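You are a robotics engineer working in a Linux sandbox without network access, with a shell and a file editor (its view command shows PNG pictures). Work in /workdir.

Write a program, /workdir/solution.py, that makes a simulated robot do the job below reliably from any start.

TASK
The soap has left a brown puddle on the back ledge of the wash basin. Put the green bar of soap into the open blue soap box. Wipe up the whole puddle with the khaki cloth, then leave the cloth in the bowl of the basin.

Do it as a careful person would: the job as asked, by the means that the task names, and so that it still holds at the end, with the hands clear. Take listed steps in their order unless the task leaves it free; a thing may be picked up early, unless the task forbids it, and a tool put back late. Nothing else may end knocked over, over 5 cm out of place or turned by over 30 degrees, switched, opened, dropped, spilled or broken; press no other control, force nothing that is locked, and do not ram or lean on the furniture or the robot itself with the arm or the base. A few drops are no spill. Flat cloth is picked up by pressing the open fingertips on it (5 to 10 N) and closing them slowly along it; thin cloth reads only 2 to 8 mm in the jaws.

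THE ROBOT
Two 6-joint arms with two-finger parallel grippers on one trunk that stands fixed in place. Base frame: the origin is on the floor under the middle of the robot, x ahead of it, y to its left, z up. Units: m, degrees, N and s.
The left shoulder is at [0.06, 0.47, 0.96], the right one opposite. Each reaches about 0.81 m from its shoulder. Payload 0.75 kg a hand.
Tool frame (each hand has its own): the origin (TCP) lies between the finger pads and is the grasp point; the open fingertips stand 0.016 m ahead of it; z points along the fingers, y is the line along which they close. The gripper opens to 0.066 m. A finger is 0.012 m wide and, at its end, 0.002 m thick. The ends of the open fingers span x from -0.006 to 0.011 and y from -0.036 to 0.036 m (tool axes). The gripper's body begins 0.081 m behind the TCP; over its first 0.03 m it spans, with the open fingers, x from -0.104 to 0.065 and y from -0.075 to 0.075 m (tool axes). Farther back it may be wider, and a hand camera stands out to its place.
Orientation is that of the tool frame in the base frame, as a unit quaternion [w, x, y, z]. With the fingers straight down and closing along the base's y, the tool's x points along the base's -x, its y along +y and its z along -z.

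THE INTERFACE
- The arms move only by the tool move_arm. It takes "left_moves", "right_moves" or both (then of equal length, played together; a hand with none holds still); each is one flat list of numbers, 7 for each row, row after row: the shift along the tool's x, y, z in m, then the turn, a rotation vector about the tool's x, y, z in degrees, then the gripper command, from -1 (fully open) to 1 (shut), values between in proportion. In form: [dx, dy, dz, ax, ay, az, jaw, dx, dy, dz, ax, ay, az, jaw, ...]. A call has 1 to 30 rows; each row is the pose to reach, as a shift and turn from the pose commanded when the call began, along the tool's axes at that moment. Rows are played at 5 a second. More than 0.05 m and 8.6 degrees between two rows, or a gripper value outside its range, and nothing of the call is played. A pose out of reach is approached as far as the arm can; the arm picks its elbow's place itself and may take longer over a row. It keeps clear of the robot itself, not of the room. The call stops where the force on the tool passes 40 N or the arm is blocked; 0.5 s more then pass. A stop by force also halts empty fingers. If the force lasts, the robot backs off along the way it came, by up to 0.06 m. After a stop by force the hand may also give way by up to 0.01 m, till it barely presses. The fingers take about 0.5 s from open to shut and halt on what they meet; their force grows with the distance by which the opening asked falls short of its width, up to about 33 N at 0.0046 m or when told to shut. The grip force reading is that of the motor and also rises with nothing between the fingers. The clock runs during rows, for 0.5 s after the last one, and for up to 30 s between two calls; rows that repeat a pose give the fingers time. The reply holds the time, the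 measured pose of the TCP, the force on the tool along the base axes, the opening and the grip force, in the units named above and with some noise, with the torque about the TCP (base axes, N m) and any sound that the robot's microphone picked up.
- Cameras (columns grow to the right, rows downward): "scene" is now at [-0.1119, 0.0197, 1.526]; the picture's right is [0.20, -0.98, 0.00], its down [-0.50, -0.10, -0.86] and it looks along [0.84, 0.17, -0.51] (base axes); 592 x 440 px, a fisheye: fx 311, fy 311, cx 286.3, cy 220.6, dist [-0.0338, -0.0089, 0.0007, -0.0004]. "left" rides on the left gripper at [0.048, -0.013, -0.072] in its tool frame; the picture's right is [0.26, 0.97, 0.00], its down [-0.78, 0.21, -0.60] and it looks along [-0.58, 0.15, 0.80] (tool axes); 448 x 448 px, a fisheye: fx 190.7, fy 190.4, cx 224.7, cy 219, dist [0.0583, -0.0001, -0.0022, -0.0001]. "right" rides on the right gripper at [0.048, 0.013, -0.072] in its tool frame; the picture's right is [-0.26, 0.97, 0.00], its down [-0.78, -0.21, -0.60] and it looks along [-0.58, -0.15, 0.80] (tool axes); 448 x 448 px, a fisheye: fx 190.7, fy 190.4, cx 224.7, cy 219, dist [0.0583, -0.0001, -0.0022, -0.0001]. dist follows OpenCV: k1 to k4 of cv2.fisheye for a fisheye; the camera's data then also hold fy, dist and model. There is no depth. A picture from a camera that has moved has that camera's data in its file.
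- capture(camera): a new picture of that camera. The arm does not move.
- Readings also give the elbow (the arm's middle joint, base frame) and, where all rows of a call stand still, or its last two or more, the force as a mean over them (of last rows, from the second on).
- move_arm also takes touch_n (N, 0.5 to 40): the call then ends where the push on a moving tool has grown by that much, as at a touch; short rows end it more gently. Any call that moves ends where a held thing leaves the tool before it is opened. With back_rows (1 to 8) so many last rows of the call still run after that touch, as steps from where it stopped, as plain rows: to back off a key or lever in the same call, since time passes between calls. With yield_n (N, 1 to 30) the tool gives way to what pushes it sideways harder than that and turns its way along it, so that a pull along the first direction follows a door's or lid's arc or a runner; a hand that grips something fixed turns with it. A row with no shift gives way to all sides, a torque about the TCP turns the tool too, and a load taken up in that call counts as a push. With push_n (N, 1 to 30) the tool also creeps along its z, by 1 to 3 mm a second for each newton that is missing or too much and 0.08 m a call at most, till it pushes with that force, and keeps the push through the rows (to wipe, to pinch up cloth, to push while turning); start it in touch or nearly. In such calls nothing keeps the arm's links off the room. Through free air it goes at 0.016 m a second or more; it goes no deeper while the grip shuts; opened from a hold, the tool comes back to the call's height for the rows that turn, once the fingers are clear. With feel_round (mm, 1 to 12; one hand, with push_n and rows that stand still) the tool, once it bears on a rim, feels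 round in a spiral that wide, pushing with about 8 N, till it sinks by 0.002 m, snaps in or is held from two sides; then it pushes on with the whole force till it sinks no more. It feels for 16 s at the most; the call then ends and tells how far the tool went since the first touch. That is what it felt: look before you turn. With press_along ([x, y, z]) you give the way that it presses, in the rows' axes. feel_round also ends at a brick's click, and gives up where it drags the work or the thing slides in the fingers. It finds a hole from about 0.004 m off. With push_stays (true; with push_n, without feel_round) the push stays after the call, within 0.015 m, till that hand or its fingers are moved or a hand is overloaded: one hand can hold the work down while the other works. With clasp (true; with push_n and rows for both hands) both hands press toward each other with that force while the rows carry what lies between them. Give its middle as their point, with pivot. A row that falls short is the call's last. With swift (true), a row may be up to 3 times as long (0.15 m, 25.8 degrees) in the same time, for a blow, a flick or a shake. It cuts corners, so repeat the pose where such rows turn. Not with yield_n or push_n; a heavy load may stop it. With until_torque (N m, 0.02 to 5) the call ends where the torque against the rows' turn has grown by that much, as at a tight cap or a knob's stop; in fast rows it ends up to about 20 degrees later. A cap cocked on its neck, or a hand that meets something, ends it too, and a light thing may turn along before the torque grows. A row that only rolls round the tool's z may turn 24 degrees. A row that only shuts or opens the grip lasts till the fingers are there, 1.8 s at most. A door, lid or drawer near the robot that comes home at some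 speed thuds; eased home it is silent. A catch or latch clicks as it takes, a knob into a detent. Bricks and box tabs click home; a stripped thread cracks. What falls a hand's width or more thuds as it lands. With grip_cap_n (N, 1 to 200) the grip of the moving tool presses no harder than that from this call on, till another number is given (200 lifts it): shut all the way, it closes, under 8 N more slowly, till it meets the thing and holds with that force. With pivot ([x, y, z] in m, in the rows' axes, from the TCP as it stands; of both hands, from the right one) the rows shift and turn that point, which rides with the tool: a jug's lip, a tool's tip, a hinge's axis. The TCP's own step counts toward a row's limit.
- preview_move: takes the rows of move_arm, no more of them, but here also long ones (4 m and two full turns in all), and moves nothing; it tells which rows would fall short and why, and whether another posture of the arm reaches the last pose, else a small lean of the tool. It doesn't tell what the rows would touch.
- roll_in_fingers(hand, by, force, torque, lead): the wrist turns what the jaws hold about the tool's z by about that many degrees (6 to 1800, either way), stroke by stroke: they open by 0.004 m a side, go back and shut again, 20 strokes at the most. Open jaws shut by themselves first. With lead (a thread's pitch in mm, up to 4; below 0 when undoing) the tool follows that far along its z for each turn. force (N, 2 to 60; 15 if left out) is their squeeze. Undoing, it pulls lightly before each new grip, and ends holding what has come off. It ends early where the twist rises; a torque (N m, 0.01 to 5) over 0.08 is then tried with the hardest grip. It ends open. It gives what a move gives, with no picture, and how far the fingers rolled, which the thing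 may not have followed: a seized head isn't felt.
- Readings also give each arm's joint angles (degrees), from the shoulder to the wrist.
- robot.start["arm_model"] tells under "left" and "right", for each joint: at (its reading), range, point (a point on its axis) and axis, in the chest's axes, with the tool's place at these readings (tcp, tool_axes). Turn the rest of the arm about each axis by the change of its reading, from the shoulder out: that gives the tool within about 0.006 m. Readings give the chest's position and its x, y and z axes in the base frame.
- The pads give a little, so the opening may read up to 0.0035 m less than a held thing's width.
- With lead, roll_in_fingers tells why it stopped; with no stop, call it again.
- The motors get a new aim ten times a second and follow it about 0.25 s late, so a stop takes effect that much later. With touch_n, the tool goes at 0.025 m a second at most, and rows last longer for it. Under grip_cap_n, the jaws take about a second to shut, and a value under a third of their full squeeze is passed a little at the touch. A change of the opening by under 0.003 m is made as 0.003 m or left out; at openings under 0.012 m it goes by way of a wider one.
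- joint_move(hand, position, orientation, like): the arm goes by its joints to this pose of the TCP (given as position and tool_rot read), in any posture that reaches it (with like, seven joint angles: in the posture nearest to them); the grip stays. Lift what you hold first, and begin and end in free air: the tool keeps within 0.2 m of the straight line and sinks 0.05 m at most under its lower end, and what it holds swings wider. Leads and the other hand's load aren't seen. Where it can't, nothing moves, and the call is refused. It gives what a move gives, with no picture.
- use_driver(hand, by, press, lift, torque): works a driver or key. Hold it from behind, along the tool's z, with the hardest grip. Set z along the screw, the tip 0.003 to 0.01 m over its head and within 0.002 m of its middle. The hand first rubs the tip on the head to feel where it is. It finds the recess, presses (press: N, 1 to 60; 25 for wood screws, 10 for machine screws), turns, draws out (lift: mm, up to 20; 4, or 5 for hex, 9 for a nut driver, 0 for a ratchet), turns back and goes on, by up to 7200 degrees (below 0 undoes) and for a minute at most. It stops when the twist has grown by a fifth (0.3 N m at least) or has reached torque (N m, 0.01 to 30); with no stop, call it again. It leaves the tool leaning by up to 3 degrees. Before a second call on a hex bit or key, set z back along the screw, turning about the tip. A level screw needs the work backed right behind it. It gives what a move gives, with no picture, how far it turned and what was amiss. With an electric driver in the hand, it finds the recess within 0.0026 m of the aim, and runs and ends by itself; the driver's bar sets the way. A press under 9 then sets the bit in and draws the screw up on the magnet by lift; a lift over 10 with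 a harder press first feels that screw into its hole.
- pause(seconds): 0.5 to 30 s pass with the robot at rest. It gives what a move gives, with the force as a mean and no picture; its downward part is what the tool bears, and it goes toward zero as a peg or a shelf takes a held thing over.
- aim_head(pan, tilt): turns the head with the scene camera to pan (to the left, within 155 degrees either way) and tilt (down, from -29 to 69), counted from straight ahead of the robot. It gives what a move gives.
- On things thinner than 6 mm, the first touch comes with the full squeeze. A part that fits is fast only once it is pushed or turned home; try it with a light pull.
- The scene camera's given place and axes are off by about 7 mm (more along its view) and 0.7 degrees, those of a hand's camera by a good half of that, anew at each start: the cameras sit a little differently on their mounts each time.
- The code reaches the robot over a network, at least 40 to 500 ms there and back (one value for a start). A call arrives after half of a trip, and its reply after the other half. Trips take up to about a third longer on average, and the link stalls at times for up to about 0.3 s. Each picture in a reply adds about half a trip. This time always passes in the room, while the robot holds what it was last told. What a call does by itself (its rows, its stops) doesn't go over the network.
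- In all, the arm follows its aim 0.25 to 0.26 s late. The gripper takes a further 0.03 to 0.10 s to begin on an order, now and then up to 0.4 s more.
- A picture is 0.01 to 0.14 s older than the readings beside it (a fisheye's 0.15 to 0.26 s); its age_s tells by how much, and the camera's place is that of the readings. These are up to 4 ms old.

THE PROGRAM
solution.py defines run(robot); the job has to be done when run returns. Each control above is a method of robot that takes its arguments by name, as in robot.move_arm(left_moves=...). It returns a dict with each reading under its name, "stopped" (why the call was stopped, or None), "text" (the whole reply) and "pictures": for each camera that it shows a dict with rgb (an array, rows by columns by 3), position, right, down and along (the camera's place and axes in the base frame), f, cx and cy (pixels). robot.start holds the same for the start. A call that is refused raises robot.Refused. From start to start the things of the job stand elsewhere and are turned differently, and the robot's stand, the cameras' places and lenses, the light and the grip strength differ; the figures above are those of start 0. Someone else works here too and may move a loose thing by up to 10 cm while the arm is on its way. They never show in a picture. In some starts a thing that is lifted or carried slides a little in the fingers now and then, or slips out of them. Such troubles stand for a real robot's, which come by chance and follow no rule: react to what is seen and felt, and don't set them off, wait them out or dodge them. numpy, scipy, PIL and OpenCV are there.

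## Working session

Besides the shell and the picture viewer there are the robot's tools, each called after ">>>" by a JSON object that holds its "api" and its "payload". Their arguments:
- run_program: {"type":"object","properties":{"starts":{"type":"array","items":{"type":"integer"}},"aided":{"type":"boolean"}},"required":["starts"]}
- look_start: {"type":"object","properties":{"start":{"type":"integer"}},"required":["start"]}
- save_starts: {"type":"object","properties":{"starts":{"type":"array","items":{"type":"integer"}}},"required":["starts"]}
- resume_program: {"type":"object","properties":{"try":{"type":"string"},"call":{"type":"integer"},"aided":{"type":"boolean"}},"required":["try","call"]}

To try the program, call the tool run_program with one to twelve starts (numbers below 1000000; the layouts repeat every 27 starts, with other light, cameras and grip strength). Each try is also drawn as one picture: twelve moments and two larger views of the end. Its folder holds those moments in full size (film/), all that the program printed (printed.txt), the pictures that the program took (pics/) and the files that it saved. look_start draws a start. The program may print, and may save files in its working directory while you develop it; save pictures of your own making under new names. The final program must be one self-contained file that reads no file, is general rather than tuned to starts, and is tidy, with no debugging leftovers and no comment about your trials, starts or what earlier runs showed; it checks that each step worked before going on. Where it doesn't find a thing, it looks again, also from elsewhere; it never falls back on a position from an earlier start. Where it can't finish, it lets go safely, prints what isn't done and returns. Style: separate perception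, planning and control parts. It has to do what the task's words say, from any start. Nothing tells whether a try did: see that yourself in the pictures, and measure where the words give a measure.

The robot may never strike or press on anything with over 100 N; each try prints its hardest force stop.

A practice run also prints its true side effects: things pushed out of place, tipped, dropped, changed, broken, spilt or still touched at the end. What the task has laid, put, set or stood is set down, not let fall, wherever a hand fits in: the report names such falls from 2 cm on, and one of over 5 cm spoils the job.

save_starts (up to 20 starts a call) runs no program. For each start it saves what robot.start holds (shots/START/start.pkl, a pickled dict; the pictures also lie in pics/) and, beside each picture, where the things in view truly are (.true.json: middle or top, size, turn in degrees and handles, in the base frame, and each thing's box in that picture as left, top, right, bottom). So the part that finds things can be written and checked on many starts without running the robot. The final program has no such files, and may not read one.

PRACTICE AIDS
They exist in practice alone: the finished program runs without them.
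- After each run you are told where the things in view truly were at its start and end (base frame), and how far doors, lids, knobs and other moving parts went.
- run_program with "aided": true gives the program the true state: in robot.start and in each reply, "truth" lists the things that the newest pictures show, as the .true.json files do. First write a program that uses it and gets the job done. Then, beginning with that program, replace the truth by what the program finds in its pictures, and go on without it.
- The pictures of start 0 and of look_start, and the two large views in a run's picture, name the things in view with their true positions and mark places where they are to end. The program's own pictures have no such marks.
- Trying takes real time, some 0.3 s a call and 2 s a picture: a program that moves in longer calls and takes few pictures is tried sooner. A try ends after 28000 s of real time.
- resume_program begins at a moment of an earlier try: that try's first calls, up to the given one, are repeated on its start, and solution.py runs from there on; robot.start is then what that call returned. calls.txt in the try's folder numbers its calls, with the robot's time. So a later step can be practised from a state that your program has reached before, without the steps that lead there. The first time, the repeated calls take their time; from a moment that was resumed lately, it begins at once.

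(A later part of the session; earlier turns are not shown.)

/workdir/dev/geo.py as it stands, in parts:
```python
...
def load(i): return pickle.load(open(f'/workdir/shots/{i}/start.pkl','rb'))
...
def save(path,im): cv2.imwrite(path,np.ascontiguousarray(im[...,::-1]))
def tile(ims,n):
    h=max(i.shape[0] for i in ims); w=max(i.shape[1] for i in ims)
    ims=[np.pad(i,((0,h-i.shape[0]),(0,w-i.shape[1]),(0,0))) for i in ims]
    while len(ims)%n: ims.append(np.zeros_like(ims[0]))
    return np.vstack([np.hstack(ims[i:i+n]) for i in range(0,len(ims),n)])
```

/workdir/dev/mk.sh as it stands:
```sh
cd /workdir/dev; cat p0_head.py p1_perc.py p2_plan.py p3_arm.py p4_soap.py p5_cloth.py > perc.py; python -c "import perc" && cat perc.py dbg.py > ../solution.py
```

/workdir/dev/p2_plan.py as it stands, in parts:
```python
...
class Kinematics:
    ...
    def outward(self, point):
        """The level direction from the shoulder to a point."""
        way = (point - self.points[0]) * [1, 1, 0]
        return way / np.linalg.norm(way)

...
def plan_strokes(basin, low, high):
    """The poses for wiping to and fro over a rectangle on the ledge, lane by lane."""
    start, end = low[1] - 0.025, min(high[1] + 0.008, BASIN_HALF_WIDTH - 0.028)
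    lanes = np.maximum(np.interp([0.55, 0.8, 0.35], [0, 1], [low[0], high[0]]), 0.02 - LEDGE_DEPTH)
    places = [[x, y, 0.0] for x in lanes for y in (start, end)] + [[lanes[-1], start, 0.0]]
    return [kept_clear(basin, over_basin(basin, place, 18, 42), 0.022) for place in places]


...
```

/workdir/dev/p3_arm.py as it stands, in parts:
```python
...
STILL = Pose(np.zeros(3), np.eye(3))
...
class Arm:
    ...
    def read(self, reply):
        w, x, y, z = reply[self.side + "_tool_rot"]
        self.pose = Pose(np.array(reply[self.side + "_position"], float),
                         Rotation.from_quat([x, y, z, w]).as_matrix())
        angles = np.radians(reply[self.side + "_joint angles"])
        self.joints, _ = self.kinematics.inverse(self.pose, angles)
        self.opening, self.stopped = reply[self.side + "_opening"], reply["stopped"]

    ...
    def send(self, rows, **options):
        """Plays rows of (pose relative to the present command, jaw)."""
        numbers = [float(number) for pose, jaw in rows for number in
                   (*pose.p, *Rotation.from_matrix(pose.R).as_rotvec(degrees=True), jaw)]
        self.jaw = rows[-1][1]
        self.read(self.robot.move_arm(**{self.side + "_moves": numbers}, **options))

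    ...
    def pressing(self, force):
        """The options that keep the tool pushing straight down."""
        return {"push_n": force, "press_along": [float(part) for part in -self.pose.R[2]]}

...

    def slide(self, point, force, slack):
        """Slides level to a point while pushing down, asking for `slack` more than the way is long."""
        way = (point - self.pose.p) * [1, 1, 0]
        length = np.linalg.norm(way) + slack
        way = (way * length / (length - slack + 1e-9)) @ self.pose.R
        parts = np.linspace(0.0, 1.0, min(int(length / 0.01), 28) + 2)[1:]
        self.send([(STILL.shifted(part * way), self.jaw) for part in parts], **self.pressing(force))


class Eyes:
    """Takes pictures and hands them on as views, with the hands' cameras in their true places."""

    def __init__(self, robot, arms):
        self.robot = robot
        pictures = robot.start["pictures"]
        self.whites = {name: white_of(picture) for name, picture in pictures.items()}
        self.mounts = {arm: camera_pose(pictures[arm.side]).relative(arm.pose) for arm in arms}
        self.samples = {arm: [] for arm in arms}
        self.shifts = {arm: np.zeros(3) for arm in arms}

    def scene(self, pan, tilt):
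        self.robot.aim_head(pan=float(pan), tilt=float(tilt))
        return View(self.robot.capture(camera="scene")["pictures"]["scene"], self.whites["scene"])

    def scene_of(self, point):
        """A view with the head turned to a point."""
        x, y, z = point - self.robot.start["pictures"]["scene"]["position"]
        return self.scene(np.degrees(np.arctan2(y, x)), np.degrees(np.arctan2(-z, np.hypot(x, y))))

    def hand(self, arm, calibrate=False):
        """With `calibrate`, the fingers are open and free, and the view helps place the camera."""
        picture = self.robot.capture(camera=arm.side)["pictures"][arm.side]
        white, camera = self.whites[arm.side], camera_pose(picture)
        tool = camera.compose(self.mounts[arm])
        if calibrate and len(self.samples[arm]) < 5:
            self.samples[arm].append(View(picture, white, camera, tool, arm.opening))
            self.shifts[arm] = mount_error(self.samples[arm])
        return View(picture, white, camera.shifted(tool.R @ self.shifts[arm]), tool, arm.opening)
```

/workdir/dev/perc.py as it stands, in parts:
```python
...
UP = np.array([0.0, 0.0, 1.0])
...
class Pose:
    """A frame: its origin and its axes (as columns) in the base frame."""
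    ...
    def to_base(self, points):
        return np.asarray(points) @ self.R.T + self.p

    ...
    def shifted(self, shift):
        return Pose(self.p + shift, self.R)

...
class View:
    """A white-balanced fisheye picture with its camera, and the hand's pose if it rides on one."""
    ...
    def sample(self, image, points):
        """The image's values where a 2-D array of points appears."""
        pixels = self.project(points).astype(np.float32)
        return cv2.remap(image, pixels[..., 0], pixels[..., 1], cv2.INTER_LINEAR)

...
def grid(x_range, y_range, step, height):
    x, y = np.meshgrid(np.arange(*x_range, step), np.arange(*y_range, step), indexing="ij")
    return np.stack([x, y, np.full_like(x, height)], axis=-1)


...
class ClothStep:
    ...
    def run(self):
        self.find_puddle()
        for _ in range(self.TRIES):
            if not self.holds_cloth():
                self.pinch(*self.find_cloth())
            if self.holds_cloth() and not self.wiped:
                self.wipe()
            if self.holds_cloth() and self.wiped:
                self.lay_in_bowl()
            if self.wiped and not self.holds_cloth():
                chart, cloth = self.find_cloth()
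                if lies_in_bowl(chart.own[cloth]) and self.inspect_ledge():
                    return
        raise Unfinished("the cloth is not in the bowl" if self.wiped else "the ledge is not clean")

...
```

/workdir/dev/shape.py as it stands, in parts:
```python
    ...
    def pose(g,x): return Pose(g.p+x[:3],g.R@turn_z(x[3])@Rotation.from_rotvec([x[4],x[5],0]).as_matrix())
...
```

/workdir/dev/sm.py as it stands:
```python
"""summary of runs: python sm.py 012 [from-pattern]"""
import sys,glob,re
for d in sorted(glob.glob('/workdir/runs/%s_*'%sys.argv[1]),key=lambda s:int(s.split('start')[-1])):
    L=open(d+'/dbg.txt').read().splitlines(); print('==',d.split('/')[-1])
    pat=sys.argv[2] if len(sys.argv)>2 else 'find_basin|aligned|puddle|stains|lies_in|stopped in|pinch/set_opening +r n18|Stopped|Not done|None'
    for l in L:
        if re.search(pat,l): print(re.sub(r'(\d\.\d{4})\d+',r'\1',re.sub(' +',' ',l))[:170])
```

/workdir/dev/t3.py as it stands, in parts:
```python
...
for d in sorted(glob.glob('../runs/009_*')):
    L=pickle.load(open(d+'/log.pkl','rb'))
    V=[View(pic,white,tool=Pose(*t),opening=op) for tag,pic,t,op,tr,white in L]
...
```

>>> {"api": "run_program", "payload": {"starts": [1,3,5,13], "aided": true}}

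```text
start 1: the program ran to its end; ended at 117 s after 69 calls; force stops 0; side effects: none; picture: runs/012_start1/film.png
truly, at the start (base frame, m): bar of soap middle [0.36, 0.059, 0.701], turned 89.0 degrees; blue soap box top [0.474, 0.093, 0.691], turned -76.0 degrees; khaki wiping cloth middle [0.621, -0.247, 0.854], its own corners [[0.557, -0.287, 0.854], [0.569, -0.31, 0.852], [0.575, -0.304, 0.858], [0.563, -0.285, 0.853]], 28% lying open; wash basin top [0.455, -0.347, 0.766], turned -90.0 degrees; basin tap lever middle [0.636, -0.347, 0.978], turned to 0.0 degrees (shut 0.0, open 90.0); soap box lid middle [0.63, -0.45, 1.122], turned -90.0 degrees; storage box lid middle [0.409, 0.096, 0.685], turned -79.0 degrees; soap box middle [0.474, 0.093, 0.699], turned -76.0 degrees
truly, at the end (base frame, m): bar of soap middle [0.477, 0.095, 0.704], turned 104.0 degrees; blue soap box top [0.477, 0.094, 0.691], turned -78.0 degrees; khaki wiping cloth middle [0.444, -0.351, 0.776], its own corners [[0.386, -0.404, 0.783], [0.426, -0.307, 0.769], [0.417, -0.405, 0.776], [0.397, -0.403, 0.777]], 19% lying open; wash basin top [0.455, -0.347, 0.766], turned -90.0 degrees; soap box lid middle [0.63, -0.45, 1.122], turned -90.0 degrees; basin tap lever middle [0.636, -0.347, 0.978], turned to 0.0 degrees (shut 0.0, open 90.0); storage box lid middle [0.409, 0.096, 0.685], turned -79.0 degrees; soap box middle [0.477, 0.094, 0.699], turned -78.0 degrees
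truly, parts that move: basin tap lever turns from 0 (shut) to 90 (open) degrees: 0 at the start, 0 to 0 on the way, 0 at the end; peg jaw turns from 0 (shut) to 14 (open) degrees: -0 at the start, -0 to -0 on the way, -0 at the end; peg jaw turns from 0 (shut) to 14 (open) degrees: -0 at the start, -0 to -0 on the way, -0 at the end; peg jaw turns from 0 (shut) to 14 (open) degrees: -0 at the start, -0 to -0 on the way, -0 at the end; peg jaw turns from 0 (shut) to 14 (open) degrees: -0 at the start, -0 to -0 on the way, -0 at the end; peg jaw turns from 0 (shut) to 14 (open) degrees: -0 at the start, -0 to -0 on the way, -0 at the end; peg jaw turns from 0 (shut) to 14 (open) degrees: -0 at the start, -0 to -0 on the way, -0 at the end; peg jaw turns from 0 (shut) to 14 (open) degrees: -0 at the start, -0 to -0 on the way, -0 at the end
Done.

start 3: the program ran to its end; ended at 129 s after 72 calls; force stops 0; side effects: none; picture: runs/012_start3/film.png
truly, at the start (base frame, m): bar of soap middle [0.387, 0.057, 0.701], turned 76.0 degrees; blue soap box top [0.515, 0.11, 0.693], turned -105.0 degrees; khaki wiping cloth middle [0.671, -0.247, 0.854], its own corners [[0.607, -0.287, 0.854], [0.62, -0.31, 0.852], [0.625, -0.304, 0.858], [0.613, -0.285, 0.853]], 28% lying open; wash basin top [0.505, -0.347, 0.766], turned -90.0 degrees; storage box lid middle [0.459, 0.096, 0.685], turned -78.0 degrees; soap box middle [0.515, 0.11, 0.701], turned -105.0 degrees; storage box middle [0.459, 0.096, 0.622], turned -78.0 degrees; basin tap lever middle [0.686, -0.347, 0.978], turned to 0.0 degrees (shut 0.0, open 90.0)
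truly, at the end (base frame, m): bar of soap middle [0.516, 0.109, 0.706], turned 76.0 degrees; blue soap box top [0.516, 0.11, 0.693], turned -105.0 degrees; khaki wiping cloth middle [0.493, -0.338, 0.776], its own corners [[0.43, -0.374, 0.784], [0.439, -0.39, 0.779], [0.446, -0.371, 0.777], [0.44, -0.364, 0.779]], 20% lying open; wash basin top [0.505, -0.347, 0.766], turned -90.0 degrees; soap box lid middle [0.68, -0.45, 1.122], turned -90.0 degrees; basin tap lever middle [0.686, -0.347, 0.978], turned to 0.0 degrees (shut 0.0, open 90.0); storage box lid middle [0.459, 0.096, 0.685], turned -78.0 degrees; soap box middle [0.515, 0.11, 0.701], turned -105.0 degrees
truly, parts that move: basin tap lever turns from 0 (shut) to 90 (open) degrees: 0 at the start, 0 to 0 on the way, 0 at the end; peg jaw turns from 0 (shut) to 14 (open) degrees: -0 at the start, -0 to -0 on the way, -0 at the end; peg jaw turns from 0 (shut) to 14 (open) degrees: -0 at the start, -0 to -0 on the way, -0 at the end; peg jaw turns from 0 (shut) to 14 (open) degrees: -0 at the start, -0 to -0 on the way, -0 at the end; peg jaw turns from 0 (shut) to 14 (open) degrees: -0 at the start, -0 to -0 on the way, -0 at the end; peg jaw turns from 0 (shut) to 14 (open) degrees: -0 at the start, -0 to -0 on the way, -0 at the end; peg jaw turns from 0 (shut) to 14 (open) degrees: -0 at the start, -0 to -0 on the way, -0 at the end; peg jaw turns from 0 (shut) to 14 (open) degrees: -0 at the start, -0 to -0 on the way, -0 at the end
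Done.

start 5: the program ran to its end; ended at 126 s after 69 calls; force stops 0; side effects: none; picture: runs/012_start5/film.png
truly, at the start (base frame, m): bar of soap middle [0.32, 0.11, 0.701], turned 97.0 degrees; blue soap box top [0.449, 0.09, 0.691], turned -91.0 degrees; khaki wiping cloth middle [0.621, -0.247, 0.854], its own corners [[0.557, -0.287, 0.854], [0.569, -0.31, 0.852], [0.575, -0.304, 0.858], [0.563, -0.285, 0.853]], 28% lying open; wash basin top [0.455, -0.347, 0.766], turned -90.0 degrees; basin tap lever middle [0.636, -0.347, 0.978], turned to 0.0 degrees (shut 0.0, open 90.0); soap box lid middle [0.63, -0.45, 1.122], turned -90.0 degrees; storage box lid middle [0.409, 0.096, 0.685], turned -78.0 degrees; soap box middle [0.449, 0.09, 0.699], turned -91.0 degrees; storage box middle [0.409, 0.096, 0.622], turned -78.0 degrees; clothes peg middle [0.367, 0.085, 0.569], turned 13.0 degrees; peg jaw middle [0.37, 0.092, 0.569], turned to -0.0 degrees (shut 0.0, open 14.0); clothes peg middle [0.359, 0.108, 0.569], turned 15.0 degrees; peg jaw middle [0.362, 0.115, 0.569], turned to -0.0 degrees (shut 0.0, open 14.0); clothes peg middle [0.352, 0.131, 0.569], turned 8.0 degrees; peg jaw middle [0.355, 0.137, 0.569], turned to -0.0 degrees (shut 0.0, open 14.0)
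truly, at the end (base frame, m): bar of soap middle [0.449, 0.088, 0.704], turned 89.0 degrees; blue soap box top [0.449, 0.089, 0.691], turned -91.0 degrees; khaki wiping cloth middle [0.452, -0.349, 0.776], its own corners [[0.383, -0.378, 0.781], [0.416, -0.343, 0.767], [0.399, -0.373, 0.777], [0.394, -0.378, 0.778]], 18% lying open; wash basin top [0.455, -0.347, 0.766], turned -90.0 degrees; soap box lid middle [0.63, -0.45, 1.122], turned -90.0 degrees; basin tap lever middle [0.636, -0.347, 0.978], turned to 0.0 degrees (shut 0.0, open 90.0); storage box lid middle [0.409, 0.096, 0.685], turned -78.0 degrees; soap box middle [0.449, 0.089, 0.699], turned -91.0 degrees
truly, parts that move: basin tap lever turns from 0 (shut) to 90 (open) degrees: 0 at the start, 0 to 0 on the way, 0 at the end; peg jaw turns from 0 (shut) to 14 (open) degrees: -0 at the start, -0 to -0 on the way, -0 at the end; peg jaw turns from 0 (shut) to 14 (open) degrees: -0 at the start, -0 to -0 on the way, -0 at the end; peg jaw turns from 0 (shut) to 14 (open) degrees: -0 at the start, -0 to -0 on the way, -0 at the end; peg jaw turns from 0 (shut) to 14 (open) degrees: -0 at the start, -0 to -0 on the way, -0 at the end; peg jaw turns from 0 (shut) to 14 (open) degrees: -0 at the start, -0 to -0 on the way, -0 at the end; peg jaw turns from 0 (shut) to 14 (open) degrees: -0 at the start, -0 to -0 on the way, -0 at the end; peg jaw turns from 0 (shut) to 14 (open) degrees: -0 at the start, -0 to -0 on the way, -0 at the end
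Done.

start 13: the program ran to its end; ended at 128 s after 71 calls; force stops 0; side effects: none; picture: runs/012_start13/film.png
truly, at the start (base frame, m): bar of soap middle [0.388, 0.066, 0.701], turned 96.0 degrees; blue soap box top [0.507, 0.087, 0.693], turned -179.0 degrees; khaki wiping cloth middle [0.671, -0.297, 0.854], its own corners [[0.607, -0.337, 0.854], [0.619, -0.36, 0.852], [0.625, -0.354, 0.858], [0.613, -0.335, 0.853]], 28% lying open; wash basin top [0.505, -0.397, 0.766], turned -90.0 degrees; storage box lid middle [0.459, 0.046, 0.685], turned -79.0 degrees; soap box middle [0.507, 0.087, 0.701], turned -179.0 degrees; storage box middle [0.459, 0.046, 0.622], turned -79.0 degrees; basin tap lever middle [0.686, -0.397, 0.978], turned to 0.0 degrees (shut 0.0, open 90.0); soap box lid middle [0.68, -0.5, 1.122], turned -90.0 degrees
truly, at the end (base frame, m): bar of soap middle [0.506, 0.086, 0.706], turned -179.0 degrees; blue soap box top [0.507, 0.087, 0.693], turned -179.0 degrees; khaki wiping cloth middle [0.494, -0.382, 0.777], its own corners [[0.428, -0.41, 0.785], [0.435, -0.423, 0.779], [0.452, -0.414, 0.779], [0.439, -0.4, 0.778]], 18% lying open; wash basin top [0.505, -0.397, 0.766], turned -90.0 degrees; soap box lid middle [0.68, -0.5, 1.122], turned -90.0 degrees; basin tap lever middle [0.686, -0.397, 0.978], turned to 0.0 degrees (shut 0.0, open 90.0); soap box middle [0.507, 0.087, 0.701], turned -179.0 degrees; storage box lid middle [0.459, 0.046, 0.685], turned -79.0 degrees
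truly, parts that move: basin tap lever turns from 0 (shut) to 90 (open) degrees: 0 at the start, 0 to 0 on the way, 0 at the end; peg jaw turns from 0 (shut) to 14 (open) degrees: -0 at the start, -0 to -0 on the way, -0 at the end; peg jaw turns from 0 (shut) to 14 (open) degrees: -0 at the start, -0 to -0 on the way, -0 at the end; peg jaw turns from 0 (shut) to 14 (open) degrees: -0 at the start, -0 to -0 on the way, -0 at the end; peg jaw turns from 0 (shut) to 14 (open) degrees: -0 at the start, -0 to -0 on the way, -0 at the end; peg jaw turns from 0 (shut) to 14 (open) degrees: -0 at the start, -0 to -0 on the way, -0 at the end; peg jaw turns from 0 (shut) to 14 (open) degrees: -0 at the start, -0 to -0 on the way, -0 at the end; peg jaw turns from 0 (shut) to 14 (open) degrees: -0 at the start, -0 to -0 on the way, -0 at the end
Done.
```

```bash
cd /workdir/dev; python sm.py 012; cut -c1-140 ../runs/012_start3/dbg.txt | sed -n '/pinch\/press/,$p' | grep -v plan_route
cat > ledge.py <<'E'
"""rectified ledge before / after for each start of a run"""
import sys,glob,pickle,geo
from perc import *
rows=[]
for d in sorted(sum([glob.glob('/workdir/runs/%s_*'%a) for a in sys.argv[1].split(',')],[]),key=lambda s:int(s.split('start')[-1])):
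    L=[e for e in pickle.load(open(d+'/log.pkl','rb')) if 'basin' in e]
    pick=[e for e in L if 'find_puddle' in e['who'] and e['tool']][-1:]+[e for e in L if 'inspect' in e['who']][:1]+[e for e in L if 'inspect' in e['who']][-1:]
    for e in pick:
        v=View(e['pic'],e['white'],e['camera'] and Pose(*e['camera']),e['tool'] and Pose(*e['tool']),e['opening'])
        g=grid((-0.15,0.01),(0.11,0.3),0.001,0.0)[::-1,::-1]
        im=v.sample(v.rgb,Pose(*e['basin']).to_base(g)); m=im.mean(2,keepdims=True)
        im=np.clip((m+(im-m)*2.5)*200/np.percentile(m,85),0,255).astype(np.uint8).copy()
        cv2.putText(im,d.split('start')[-1],(2,12),0,0.45,(255,0,0),1); rows.append(im)
    rows+=[np.zeros((160,190,3),np.uint8)]*(3-len(pick))
geo.save('a.png',geo.tile(rows,6))
E
python ledge.py 012
```

```text
== 012_start1
 find_basin -> [ 0.691 -0.337 0.85 ] yaw 0
 puddle -> [ 0.587 -0.169] [ 0.645 -0.101]
 34 run/find_puddle/hand cap right soap[0.477, 0.095, 0.704] 104.0/0 cloth[0.621, -0.247, 0.854] top 0.863 box[0.477, 0.094, 0.699] -78.0/0
 aligned_basin -> [ 0.6964 -0.3518 0.85 ] yaw 0 edges 0.0053 0.2651
 puddle -> [ 0.5784 -0.1778] [ 0.6364 -0.1098]
 42 61.9 pinch/set_opening r n18 p[ 0.6182 -0.2289 0.8713] o0.0066 F[ 4 2 11] {'push_n': 7} 
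 stains -> view 1.00 brown 0.00 cm2
 lies_in_bowl -> True [-0.2506 -0.0075 -0.0882]
 stains -> view 0.94 brown 0.00 cm2
== 012_start3
 find_basin -> [ 0.763 -0.343 0.85 ] yaw 0
 puddle -> [ 0.653 -0.169] [ 0.707 -0.105]
 35 run/find_puddle/hand cap right soap[0.516, 0.109, 0.706] 76.0/2 cloth[0.671, -0.247, 0.854] top 0.863 box[0.515, 0.11, 0.701] -105.0/2
 aligned_basin -> [ 0.7448 -0.3399 0.85 ] yaw 0 edges -0.0182 0.2831
 puddle -> [ 0.6288 -0.1759] [ 0.6888 -0.1019]
 45 70.7 pinch/set_opening r n18 p[ 0.6613 -0.2285 0.872 ] o0.0072 F[-5 -1 13] {'push_n': 7} 
 stains -> view 0.97 brown 0.00 cm2
 lies_in_bowl -> True [-0.2457 -0.005 -0.0884]
 stains -> view 0.91 brown 0.00 cm2
== 012_start5
 find_basin -> [ 0.682 -0.352 0.85 ] yaw 0
 puddle -> [ 0.58 -0.182] [ 0.636 -0.116]
 34 run/find_puddle/hand cap right soap[0.449, 0.088, 0.704] 89.0/0 cloth[0.621, -0.247, 0.854] top 0.863 box[0.449, 0.089, 0.699] -91.0/0
 aligned_basin -> [ 0.7095 -0.338 0.85 ] yaw 0 edges 0.0274 0.2940
 puddle -> [ 0.5775 -0.166 ] [ 0.6415 -0.096 ]
 42 72.0 pinch/set_opening r n18 p[ 0.6186 -0.2214 0.8758] o0.0084 F[-11 -7 12] {'push_n': 7} 
 stains -> view 0.98 brown 0.00 cm2
 lies_in_bowl -> True [-0.2427 -0.0146 -0.0886]
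 stains -> view 0.87 brown 0.00 cm2
== 012_start13
 find_basin -> [ 0.763 -0.4 0.85 ] yaw 0
 puddle -> [ 0.653 -0.232] [ 0.709 -0.164]
 34 run/find_puddle/hand cap right soap[0.506, 0.086, 0.706] -179.0/2 cloth[0.671, -0.297, 0.854] top 0.863 box[0.507, 0.087, 0.701] -179.0/2
 aligned_basin -> [ 0.7396 -0.3936 0.85 ] yaw 0 edges -0.0233 0.2864
 puddle -> [ 0.6296 -0.2236] [ 0.6876 -0.1516]
 44 73.2 pinch/set_opening r n18 p[ 0.6592 -0.2771 0.8717] o0.0070 F[ 3 3 11] {'push_n': 7} 
 stains -> view 0.99 brown 0.00 cm2
 lies_in_bowl -> True [-0.2404 0.0048 -0.0885]
 stains -> view 0.87 brown 0.00 cm2
 44  65.6 pinch/press                r n10 p[ 0.6606 -0.2283  0.8727] o0.0579 F[ 9  5 12] {'push_n': 7} 
 45  70.7 pinch/set_opening          r n18 p[ 0.6613 -0.2285  0.872 ] o0.0072 F[-5 -1 13] {'push_n': 7} 
 46  72.6 move/travel                r n 6 p[ 0.6567 -0.2312  0.8801] o0.0069 F[ 0 -1 -8]  
 47  74.0 move/travel                r n 4 p[ 0.6624 -0.2253  0.9022] o0.0069 F[-1  0 -9]  
 48  76.3 move/travel                r n 8 p[ 0.6598 -0.1984  0.8915] o0.0069 F[21 12 -4]  
 49  78.4 move/travel                r n 7 p[ 0.6599 -0.1947  0.8751] o0.0069 F[3 0 6]  
 50  80.0 wipe/press                 r n 5 p[ 0.6607 -0.1941  0.8739] o0.0069 F[ 0 -1 10] {'push_n': 5} 
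 51  82.9 wipe/slide                 r n11 p[ 0.6652 -0.0944  0.8734] o0.0069 F[-20 -18   8] {'push_n': 5} 
 52  86.0 wipe/slide                 r n12 p[ 0.6623 -0.1877  0.8732] o0.0069 F[16 14 10] {'push_n': 5} 
 53  89.0 wipe/slide                 r n12 p[ 0.6857 -0.0999  0.8732] o0.0069 F[-22 -18   9] {'push_n': 5} 
 54  92.3 wipe/slide                 r n13 p[ 0.6374 -0.1957  0.8732] o0.0069 F[14 13  9] {'push_n': 5} 
 55  95.6 wipe/slide                 r n12 p[ 0.6548 -0.0959  0.8733] o0.0069 F[-19 -18   8] {'push_n': 5} 
 56  98.8 wipe/slide                 r n13 p[ 0.6411 -0.1963  0.8733] o0.0069 F[15 13 10] {'push_n': 5} 
 57 100.7 move/travel                r n 6 p[ 0.6385 -0.2093  0.8857] o0.0069 F[ -1  -1 -10]  
 58 102.2 move/travel                r n 4 p[ 0.6441 -0.1974  0.901 ] o0.0069 F[ 0 -1 -7]  
 59 103.8 move/travel                r n 5 p[ 0.6585 -0.2214  0.903 ] o0.0069 F[-20 -10   0]  
 60       inspect_ledge/chart/hand   cap right soap[0.516, 0.109, 0.706] 76.0/2 cloth[0.672, -0.23, 0.872] top 0.912  box[0.515, 0.11, 0.701
            stains -> view 0.97 brown 0.00 cm2
 61 106.3 move/travel                r n 8 p[ 0.5756 -0.2183  0.8822] o0.0069 F[19 11 -5]  
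 62 109.0 move/travel                r n10 p[ 0.4901 -0.2907  0.8372] o0.0069 F[14  8 -6]  
 63 110.9 move/travel                r n 6 p[ 0.4871 -0.3412  0.8027] o0.0069 F[3 2 6]  
 64 113.8 lay_in_bowl/set_opening    r n 8 p[ 0.4867 -0.3413  0.8025] o0.0660 F[0 0 1]  
 65 116.4 move/travel                r n10 p[ 0.4679 -0.341   0.8945] o0.0660 F[  1   0 -10]  
 66       find_cloth/chart/hand      cap right soap[0.516, 0.109, 0.706] 76.0/2 cloth[0.493, -0.338, 0.776] top 0.813  box[0.515, 0.11, 0.70
            lies_in_bowl -> True [-0.2457 -0.005  -0.0884]
 67 119.8 move/travel                r n12 p[ 0.5954 -0.1658  0.8931] o0.0660 F[-12  -8   3]  
 68 121.0 move/travel                r n 3 p[ 0.6027 -0.1657  0.9026] o0.0660 F[ 1  2 -6]  
 69       inspect_ledge/chart/hand   cap right soap[0.516, 0.109, 0.706] 76.0/2 cloth[0.493, -0.338, 0.776] top 0.813  box[0.515, 0.11, 0.70
            stains -> view 0.91 brown 0.00 cm2
 70 123.6 move/travel                r n 8 p[ 0.4635 -0.1692  0.923 ] o0.0660 F[14 12 -4]  
 71 125.0 move/travel                r n 4 p[ 0.4637 -0.1654  0.9803] o0.0660 F[ 3  3 -6]  
 72 128.7 move/travel                r n15 p[ 0.3107 -0.4415  1.0826] o0.0660 F[ 2  1 -8]  
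Done.
```

View /workdir/dev/a.png

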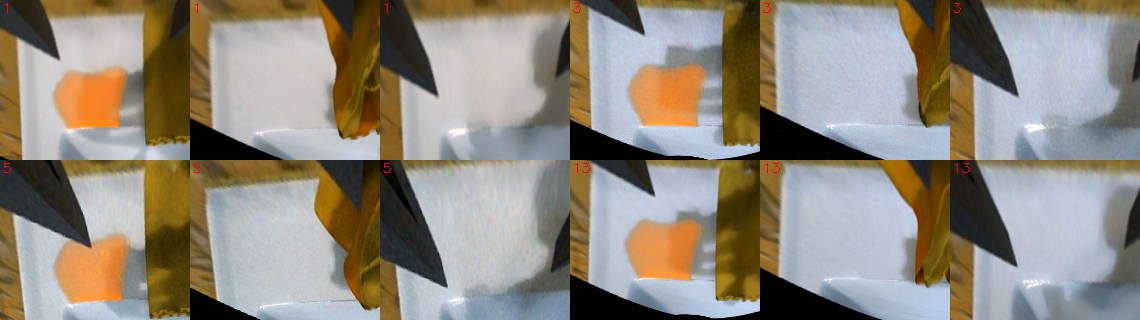

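```bash
cd /workdir/dev; python - <<'E'
p=open('p3_arm.py').read()
a=p.index('    def slide(self'); b=p.index('class Eyes')
p=p[:a]+'''    def slide(self, point, force, slack):
        """Slides level to a point while pushing down; the arm trails by `slack` round its shoulder."""
        way = (point - self.pose.p) * [1, 1, 0]
        around = np.cross(UP, self.kinematics.outward(point))
        way = (way + slack * np.sign(way @ around) * around) @ self.pose.R
        parts = np.linspace(0.0, 1.0, min(int(np.linalg.norm(way) / 0.01), 28) + 2)[1:]
        self.send([(STILL.shifted(part * way), self.jaw) for part in parts], **self.pressing(force))


'''+p[b:]
open('p3_arm.py','w').write(p)
p=open('p2_plan.py').read()
p=p.replace('[0.55, 0.8, 0.35]','[0.55, 0.75, 0.35]')
open('p2_plan.py','w').write(p)
E
sh mk.sh
```

```text
(no output)
```

>>> {"api": "run_program", "payload": {"starts": [6,8,9,10,11,12,15,16], "aided": true}}

```text
start 6: the program ran to its end; ended at 151 s after 73 calls; force stops 0; side effects: none; picture: runs/013_start6/film.png
truly, at the start (base frame, m): bar of soap middle [0.399, 0.033, 0.702], turned -54.0 degrees; blue soap box top [0.517, 0.094, 0.691], turned 88.0 degrees; khaki wiping cloth middle [0.671, -0.247, 0.854], its own corners [[0.607, -0.287, 0.854], [0.62, -0.31, 0.852], [0.625, -0.304, 0.858], [0.613, -0.285, 0.853]], 28% lying open; wash basin top [0.505, -0.347, 0.766], turned -90.0 degrees; basin tap lever middle [0.686, -0.347, 0.978], turned to 0.0 degrees (shut 0.0, open 90.0); storage box lid middle [0.459, 0.096, 0.685], turned -78.0 degrees; soap box lid middle [0.68, -0.45, 1.122], turned -90.0 degrees; soap box middle [0.517, 0.094, 0.699], turned 88.0 degrees
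truly, at the end (base frame, m): bar of soap middle [0.519, 0.093, 0.704], turned 88.0 degrees; blue soap box top [0.515, 0.094, 0.691], turned 88.0 degrees; khaki wiping cloth middle [0.509, -0.312, 0.771], its own corners [[0.447, -0.364, 0.774], [0.529, -0.367, 0.759], [0.531, -0.355, 0.763], [0.467, -0.357, 0.768]], 20% lying open; wash basin top [0.505, -0.347, 0.766], turned -90.0 degrees; soap box lid middle [0.68, -0.45, 1.122], turned -90.0 degrees; basin tap lever middle [0.686, -0.347, 0.978], turned to 0.0 degrees (shut 0.0, open 90.0); storage box lid middle [0.459, 0.096, 0.685], turned -78.0 degrees; soap box middle [0.515, 0.094, 0.699], turned 88.0 degrees
truly, parts that move: basin tap lever turns from 0 (shut) to 90 (open) degrees: 0 at the start, 0 to 0 on the way, 0 at the end; peg jaw turns from 0 (shut) to 14 (open) degrees: -0 at the start, -0 to -0 on the way, -0 at the end; peg jaw turns from 0 (shut) to 14 (open) degrees: -0 at the start, -0 to -0 on the way, -0 at the end; peg jaw turns from 0 (shut) to 14 (open) degrees: -0 at the start, -0 to -0 on the way, -0 at the end; peg jaw turns from 0 (shut) to 14 (open) degrees: -0 at the start, -0 to -0 on the way, -0 at the end; peg jaw turns from 0 (shut) to 14 (open) degrees: -0 at the start, -0 to -0 on the way, -0 at the end; peg jaw turns from 0 (shut) to 14 (open) degrees: -0 at the start, -0 to -0 on the way, -0 at the end; peg jaw turns from 0 (shut) to 14 (open) degrees: -0 at the start, -0 to -0 on the way, -0 at the end
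Done.

start 8: the program ran to its end; ended at 134 s after 74 calls; force stops 0; side effects: none; picture: runs/013_start8/film.png
truly, at the start (base frame, m): bar of soap middle [0.373, 0.093, 0.701], turned 100.0 degrees; blue soap box top [0.485, 0.09, 0.691], turned 147.0 degrees; khaki wiping cloth middle [0.671, -0.247, 0.854], its own corners [[0.607, -0.287, 0.854], [0.62, -0.31, 0.852], [0.625, -0.304, 0.858], [0.613, -0.285, 0.853]], 28% lying open; wash basin top [0.505, -0.347, 0.766], turned -90.0 degrees; basin tap lever middle [0.686, -0.347, 0.978], turned to 0.0 degrees (shut 0.0, open 90.0); soap box lid middle [0.68, -0.45, 1.122], turned -90.0 degrees; storage box lid middle [0.459, 0.096, 0.685], turned -79.0 degrees; soap box middle [0.485, 0.09, 0.699], turned 147.0 degrees
truly, at the end (base frame, m): bar of soap middle [0.481, 0.087, 0.704], turned 147.0 degrees; blue soap box top [0.482, 0.086, 0.691], turned 149.0 degrees; khaki wiping cloth middle [0.529, -0.275, 0.777], its own corners [[0.526, -0.351, 0.766], [0.613, -0.268, 0.792], [0.606, -0.264, 0.783], [0.606, -0.297, 0.771]], 33% lying open; wash basin top [0.505, -0.347, 0.766], turned -90.0 degrees; soap box lid middle [0.68, -0.45, 1.122], turned -90.0 degrees; basin tap lever middle [0.686, -0.347, 0.978], turned to 0.0 degrees (shut 0.0, open 90.0); storage box lid middle [0.46, 0.096, 0.685], turned -79.0 degrees; soap box middle [0.482, 0.086, 0.699], turned 149.0 degrees
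truly, parts that move: basin tap lever turns from 0 (shut) to 90 (open) degrees: 0 at the start, 0 to 0 on the way, 0 at the end; peg jaw turns from 0 (shut) to 14 (open) degrees: -0 at the start, -0 to -0 on the way, -0 at the end; peg jaw turns from 0 (shut) to 14 (open) degrees: -0 at the start, -0 to -0 on the way, -0 at the end; peg jaw turns from 0 (shut) to 14 (open) degrees: -0 at the start, -0 to -0 on the way, -0 at the end; peg jaw turns from 0 (shut) to 14 (open) degrees: -0 at the start, -0 to -0 on the way, -0 at the end; peg jaw turns from 0 (shut) to 14 (open) degrees: -0 at the start, -0 to -0 on the way, -0 at the end; peg jaw turns from 0 (shut) to 14 (open) degrees: -0 at the start, -0 to -0 on the way, -0 at the end; peg jaw turns from 0 (shut) to 14 (open) degrees: -0 at the start, -0 to -0 on the way, -0 at the end
Done.

start 9: the program ran to its end; ended at 155 s after 75 calls; force stops 0; side effects: none; picture: runs/013_start9/film.png
truly, at the start (base frame, m): bar of soap middle [0.402, 0.049, 0.701], turned 29.0 degrees; blue soap box top [0.527, 0.111, 0.693], turned -82.0 degrees; khaki wiping cloth middle [0.671, -0.247, 0.854], its own corners [[0.607, -0.287, 0.854], [0.619, -0.31, 0.852], [0.625, -0.304, 0.858], [0.613, -0.285, 0.853]], 28% lying open; wash basin top [0.505, -0.347, 0.766], turned -90.0 degrees; storage box lid middle [0.459, 0.096, 0.685], turned -79.0 degrees; basin tap lever middle [0.686, -0.347, 0.978], turned to 0.0 degrees (shut 0.0, open 90.0); soap box middle [0.527, 0.111, 0.701], turned -82.0 degrees
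truly, at the end (base frame, m): bar of soap middle [0.525, 0.106, 0.706], turned 97.0 degrees; blue soap box top [0.524, 0.111, 0.693], turned -82.0 degrees; khaki wiping cloth middle [0.491, -0.336, 0.779], its own corners [[0.431, -0.374, 0.784], [0.434, -0.374, 0.78], [0.453, -0.367, 0.774], [0.443, -0.366, 0.777]], 16% lying open; wash basin top [0.505, -0.347, 0.766], turned -90.0 degrees; soap box lid middle [0.68, -0.45, 1.122], turned -90.0 degrees; basin tap lever middle [0.686, -0.347, 0.978], turned to 0.0 degrees (shut 0.0, open 90.0); storage box lid middle [0.459, 0.096, 0.685], turned -78.0 degrees; soap box middle [0.524, 0.111, 0.701], turned -82.0 degrees
truly, parts that move: basin tap lever turns from 0 (shut) to 90 (open) degrees: 0 at the start, 0 to 0 on the way, 0 at the end; peg jaw turns from 0 (shut) to 14 (open) degrees: -0 at the start, -0 to -0 on the way, -0 at the end; peg jaw turns from 0 (shut) to 14 (open) degrees: -0 at the start, -0 to -0 on the way, -0 at the end; peg jaw turns from 0 (shut) to 14 (open) degrees: -0 at the start, -0 to -0 on the way, -0 at the end; peg jaw turns from 0 (shut) to 14 (open) degrees: -0 at the start, -0 to -0 on the way, -0 at the end; peg jaw turns from 0 (shut) to 14 (open) degrees: -0 at the start, -0 to -0 on the way, -0 at the end; peg jaw turns from 0 (shut) to 14 (open) degrees: -0 at the start, -0 to -0 on the way, -0 at the end; angle valve lever turns from 0 (shut) to 90 (open) degrees: 90 at the start, 90 to 90 on the way, 90 at the end
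Done.

start 10: the program ran to its end; ended at 123 s after 73 calls; force stops 0; side effects: none; picture: runs/013_start10/film.png
truly, at the start (base frame, m): bar of soap middle [0.383, 0.114, 0.702], turned 9.0 degrees; blue soap box top [0.499, 0.115, 0.691], turned 84.0 degrees; khaki wiping cloth middle [0.671, -0.247, 0.854], its own corners [[0.607, -0.287, 0.854], [0.62, -0.31, 0.852], [0.625, -0.304, 0.858], [0.613, -0.285, 0.853]], 28% lying open; wash basin top [0.505, -0.347, 0.766], turned -90.0 degrees; basin tap lever middle [0.686, -0.347, 0.978], turned to 0.0 degrees (shut 0.0, open 90.0); soap box lid middle [0.68, -0.45, 1.122], turned -90.0 degrees; storage box lid middle [0.459, 0.096, 0.685], turned -78.0 degrees; soap box middle [0.499, 0.115, 0.699], turned 84.0 degrees; storage box middle [0.459, 0.096, 0.622], turned -78.0 degrees; clothes peg middle [0.409, 0.108, 0.569], turned 15.0 degrees; peg jaw middle [0.412, 0.115, 0.569], turned to -0.0 degrees (shut 0.0, open 14.0); clothes peg middle [0.401, 0.132, 0.569], turned 8.0 degrees; peg jaw middle [0.405, 0.138, 0.569], turned to -0.0 degrees (shut 0.0, open 14.0)
truly, at the end (base frame, m): bar of soap middle [0.501, 0.115, 0.704], turned 85.0 degrees; blue soap box top [0.501, 0.116, 0.691], turned 83.0 degrees; khaki wiping cloth middle [0.487, -0.342, 0.778], its own corners [[0.432, -0.395, 0.784], [0.483, -0.32, 0.764], [0.439, -0.375, 0.779], [0.437, -0.378, 0.782]], 19% lying open; wash basin top [0.505, -0.347, 0.766], turned -90.0 degrees; soap box lid middle [0.68, -0.45, 1.122], turned -90.0 degrees; basin tap lever middle [0.686, -0.347, 0.978], turned to 0.0 degrees (shut 0.0, open 90.0); storage box lid middle [0.459, 0.096, 0.685], turned -78.0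 degrees; soap box middle [0.501, 0.116, 0.699], turned 83.0 degrees
truly, parts that move: basin tap lever turns from 0 (shut) to 90 (open) degrees: 0 at the start, 0 to 0 on the way, 0 at the end; peg jaw turns from 0 (shut) to 14 (open) degrees: -0 at the start, -0 to -0 on the way, -0 at the end; peg jaw turns from 0 (shut) to 14 (open) degrees: -0 at the start, -0 to -0 on the way, -0 at the end; peg jaw turns from 0 (shut) to 14 (open) degrees: -0 at the start, -0 to -0 on the way, -0 at the end; peg jaw turns from 0 (shut) to 14 (open) degrees: -0 at the start, -0 to -0 on the way, -0 at the end; peg jaw turns from 0 (shut) to 14 (open) degrees: -0 at the start, -0 to -0 on the way, -0 at the end; peg jaw turns from 0 (shut) to 14 (open) degrees: -0 at the start, -0 to -0 on the way, -0 at the end; peg jaw turns from 0 (shut) to 14 (open) degrees: -0 at the start, -0 to -0 on the way, -0 at the end
Done.

start 11: the program ran to its end; ended at 126 s after 74 calls; force stops 0; side effects: none; picture: runs/013_start11/film.png
truly, at the start (base frame, m): bar of soap middle [0.397, 0.019, 0.703], turned -83.0 degrees; blue soap box top [0.5, 0.109, 0.691], turned 57.0 degrees; khaki wiping cloth middle [0.671, -0.247, 0.854], its own corners [[0.607, -0.287, 0.854], [0.619, -0.31, 0.852], [0.625, -0.304, 0.858], [0.613, -0.285, 0.853]], 28% lying open; wash basin top [0.505, -0.347, 0.766], turned -90.0 degrees; basin tap lever middle [0.686, -0.347, 0.978], turned to 0.0 degrees (shut 0.0, open 90.0); soap box lid middle [0.68, -0.45, 1.122], turned -90.0 degrees; storage box lid middle [0.459, 0.096, 0.685], turned -79.0 degrees; soap box middle [0.5, 0.109, 0.699], turned 57.0 degrees
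truly, at the end (base frame, m): bar of soap middle [0.499, 0.107, 0.704], turned -122.0 degrees; blue soap box top [0.5, 0.109, 0.691], turned 57.0 degrees; khaki wiping cloth middle [0.531, -0.295, 0.776], its own corners [[0.439, -0.333, 0.78], [0.599, -0.305, 0.767], [0.593, -0.3, 0.768], [0.469, -0.368, 0.768]], 32% lying open; wash basin top [0.505, -0.347, 0.766], turned -90.0 degrees; soap box lid middle [0.68, -0.45, 1.122], turned -90.0 degrees; basin tap lever middle [0.686, -0.347, 0.978], turned to 0.0 degrees (shut 0.0, open 90.0); storage box lid middle [0.459, 0.096, 0.685], turned -79.0 degrees; soap box middle [0.5, 0.109, 0.699], turned 57.0 degrees
truly, parts that move: basin tap lever turns from 0 (shut) to 90 (open) degrees: 0 at the start, 0 to 0 on the way, 0 at the end; peg jaw turns from 0 (shut) to 14 (open) degrees: -0 at the start, -0 to -0 on the way, -0 at the end; peg jaw turns from 0 (shut) to 14 (open) degrees: -0 at the start, -0 to -0 on the way, -0 at the end; peg jaw turns from 0 (shut) to 14 (open) degrees: -0 at the start, -0 to -0 on the way, -0 at the end; peg jaw turns from 0 (shut) to 14 (open) degrees: -0 at the start, -0 to -0 on the way, -0 at the end; peg jaw turns from 0 (shut) to 14 (open) degrees: -0 at the start, -0 to -0 on the way, -0 at the end; peg jaw turns from 0 (shut) to 14 (open) degrees: -0 at the start, -0 to -0 on the way, -0 at the end; peg jaw turns from 0 (shut) to 14 (open) degrees: -0 at the start, -0 to -0 on the way, -0 at the end
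Done.

start 12: the program ran to its end; ended at 126 s after 74 calls; force stops 0; side effects: none; picture: runs/013_start12/film.png
truly, at the start (base frame, m): bar of soap middle [0.386, 0.067, 0.703], turned -180.0 degrees; blue soap box top [0.509, 0.108, 0.693], turned 5.0 degrees; khaki wiping cloth middle [0.671, -0.247, 0.854], its own corners [[0.607, -0.287, 0.854], [0.619, -0.31, 0.852], [0.625, -0.304, 0.858], [0.613, -0.285, 0.853]], 28% lying open; wash basin top [0.505, -0.347, 0.766], turned -90.0 degrees; basin tap lever middle [0.686, -0.347, 0.978], turned to 0.0 degrees (shut 0.0, open 90.0); soap box lid middle [0.68, -0.45, 1.122], turned -90.0 degrees; storage box lid middle [0.459, 0.096, 0.685], turned -79.0 degrees; soap box middle [0.509, 0.108, 0.701], turned 5.0 degrees
truly, at the end (base frame, m): bar of soap middle [0.505, 0.107, 0.706], turned -174.0 degrees; blue soap box top [0.509, 0.108, 0.693], turned 6.0 degrees; khaki wiping cloth middle [0.49, -0.356, 0.778], its own corners [[0.434, -0.403, 0.785], [0.478, -0.416, 0.771], [0.47, -0.405, 0.777], [0.44, -0.398, 0.778]], 17% lying open; wash basin top [0.505, -0.347, 0.766], turned -90.0 degrees; soap box lid middle [0.68, -0.45, 1.122], turned -90.0 degrees; basin tap lever middle [0.686, -0.347, 0.978], turned to 0.0 degrees (shut 0.0, open 90.0); storage box lid middle [0.459, 0.096, 0.685], turned -79.0 degrees; soap box middle [0.509, 0.108, 0.701], turned 6.0 degrees
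truly, parts that move: basin tap lever turns from 0 (shut) to 90 (open) degrees: 0 at the start, 0 to 0 on the way, 0 at the end; peg jaw turns from 0 (shut) to 14 (open) degrees: -0 at the start, -0 to -0 on the way, -0 at the end; peg jaw turns from 0 (shut) to 14 (open) degrees: -0 at the start, -0 to -0 on the way, -0 at the end; peg jaw turns from 0 (shut) to 14 (open) degrees: -0 at the start, -0 to -0 on the way, -0 at the end; peg jaw turns from 0 (shut) to 14 (open) degrees: -0 at the start, -0 to -0 on the way, -0 at the end; peg jaw turns from 0 (shut) to 14 (open) degrees: -0 at the start, -0 to -0 on the way, -0 at the end; peg jaw turns from 0 (shut) to 14 (open) degrees: -0 at the start, -0 to -0 on the way, -0 at the end; peg jaw turns from 0 (shut) to 14 (open) degrees: -0 at the start, -0 to -0 on the way, -0 at the end
Done.

start 15: the program ran to its end; ended at 202 s after 111 calls; force stops 0; side effects: none; picture: runs/013_start15/film.png
truly, at the start (base frame, m): bar of soap middle [0.332, 0.097, 0.702], turned -179.0 degrees; blue soap box top [0.463, 0.08, 0.693], turned -10.0 degrees; khaki wiping cloth middle [0.621, -0.247, 0.854], its own corners [[0.557, -0.287, 0.854], [0.57, -0.31, 0.852], [0.575, -0.304, 0.858], [0.563, -0.285, 0.853]], 28% lying open; wash basin top [0.455, -0.347, 0.766], turned -90.0 degrees; storage box lid middle [0.409, 0.096, 0.685], turned -79.0 degrees; soap box middle [0.463, 0.079, 0.701], turned -10.0 degrees; basin tap lever middle [0.636, -0.347, 0.978], turned to 0.0 degrees (shut 0.0, open 90.0); storage box middle [0.409, 0.096, 0.622], turned -79.0 degrees; soap box lid middle [0.63, -0.45, 1.122], turned -90.0 degrees; clothes peg middle [0.359, 0.109, 0.569], turned 15.0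 degrees; clothes peg middle [0.367, 0.086, 0.569], turned 13.0 degrees; peg jaw middle [0.369, 0.067, 0.569], turned to -0.0 degrees (shut 0.0, open 14.0); clothes peg middle [0.366, 0.061, 0.569], turned 11.0 degrees; clothes peg middle [0.352, 0.132, 0.569], turned 8.0 degrees
truly, at the end (base frame, m): bar of soap middle [0.461, 0.076, 0.706], turned 171.0 degrees; blue soap box top [0.463, 0.077, 0.693], turned -9.0 degrees; khaki wiping cloth middle [0.454, -0.344, 0.779], its own corners [[0.397, -0.388, 0.778], [0.404, -0.362, 0.772], [0.415, -0.361, 0.769], [0.413, -0.368, 0.769]], 15% lying open; wash basin top [0.455, -0.347, 0.766], turned -90.0 degrees; soap box lid middle [0.63, -0.45, 1.122], turned -90.0 degrees; basin tap lever middle [0.636, -0.347, 0.978], turned to 0.0 degrees (shut 0.0, open 90.0); storage box lid middle [0.409, 0.096, 0.685], turned -78.0 degrees; soap box middle [0.462, 0.077, 0.701], turned -9.0 degrees
truly, parts that move: basin tap lever turns from 0 (shut) to 90 (open) degrees: 0 at the start, 0 to 0 on the way, 0 at the end; peg jaw turns from 0 (shut) to 14 (open) degrees: -0 at the start, -0 to -0 on the way, -0 at the end; peg jaw turns from 0 (shut) to 14 (open) degrees: -0 at the start, -0 to -0 on the way, -0 at the end; peg jaw turns from 0 (shut) to 14 (open) degrees: -0 at the start, -0 to -0 on the way, -0 at the end; peg jaw turns from 0 (shut) to 14 (open) degrees: -0 at the start, -0 to -0 on the way, -0 at the end; peg jaw turns from 0 (shut) to 14 (open) degrees: -0 at the start, -0 to -0 on the way, -0 at the end; peg jaw turns from 0 (shut) to 14 (open) degrees: -0 at the start, -0 to -0 on the way, -0 at the end; peg jaw turns from 0 (shut) to 14 (open) degrees: -0 at the start, -0 to -0 on the way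, -0 at the end
Done.

start 16: the program ran to its end; ended at 141 s after 69 calls; force stops 0; side effects: none; picture: runs/013_start16/film.png
truly, at the start (base frame, m): bar of soap middle [0.33, 0.037, 0.701], turned -79.0 degrees; blue soap box top [0.468, 0.123, 0.693], turned -86.0 degrees; khaki wiping cloth middle [0.621, -0.247, 0.854], its own corners [[0.557, -0.287, 0.854], [0.569, -0.31, 0.852], [0.575, -0.304, 0.858], [0.563, -0.285, 0.853]], 28% lying open; wash basin top [0.455, -0.347, 0.766], turned -90.0 degrees; basin tap lever middle [0.636, -0.347, 0.978], turned to 0.0 degrees (shut 0.0, open 90.0); soap box lid middle [0.63, -0.45, 1.122], turned -90.0 degrees; storage box lid middle [0.409, 0.096, 0.685], turned -79.0 degrees; soap box middle [0.468, 0.123, 0.701], turned -86.0 degrees
truly, at the end (base frame, m): bar of soap middle [0.469, 0.122, 0.706], turned -85.0 degrees; blue soap box top [0.468, 0.123, 0.693], turned -86.0 degrees; khaki wiping cloth middle [0.451, -0.307, 0.777], its own corners [[0.391, -0.361, 0.777], [0.46, -0.369, 0.761], [0.461, -0.357, 0.765], [0.432, -0.36, 0.764]], 21% lying open; wash basin top [0.455, -0.347, 0.766], turned -90.0 degrees; soap box lid middle [0.63, -0.45, 1.122], turned -90.0 degrees; basin tap lever middle [0.636, -0.347, 0.978], turned to 0.0 degrees (shut 0.0, open 90.0); soap box middle [0.468, 0.123, 0.701], turned -86.0 degrees; storage box lid middle [0.409, 0.096, 0.685], turned -78.0 degrees
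truly, parts that move: basin tap lever turns from 0 (shut) to 90 (open) degrees: 0 at the start, 0 to 0 on the way, 0 at the end; peg jaw turns from 0 (shut) to 14 (open) degrees: -0 at the start, -0 to -0 on the way, -0 at the end; peg jaw turns from 0 (shut) to 14 (open) degrees: -0 at the start, -0 to -0 on the way, -0 at the end; peg jaw turns from 0 (shut) to 14 (open) degrees: -0 at the start, -0 to -0 on the way, -0 at the end; peg jaw turns from 0 (shut) to 14 (open) degrees: -0 at the start, -0 to -0 on the way, -0 at the end; peg jaw turns from 0 (shut) to 14 (open) degrees: -0 at the start, -0 to -0 on the way, -0 at the end; peg jaw turns from 0 (shut) to 14 (open) degrees: -0 at the start, -0 to -0 on the way, -0 at the end; peg jaw turns from 0 (shut) to 14 (open) degrees: -0 at the start, -0 to -0 on the way, -0 at the end
Done.
```

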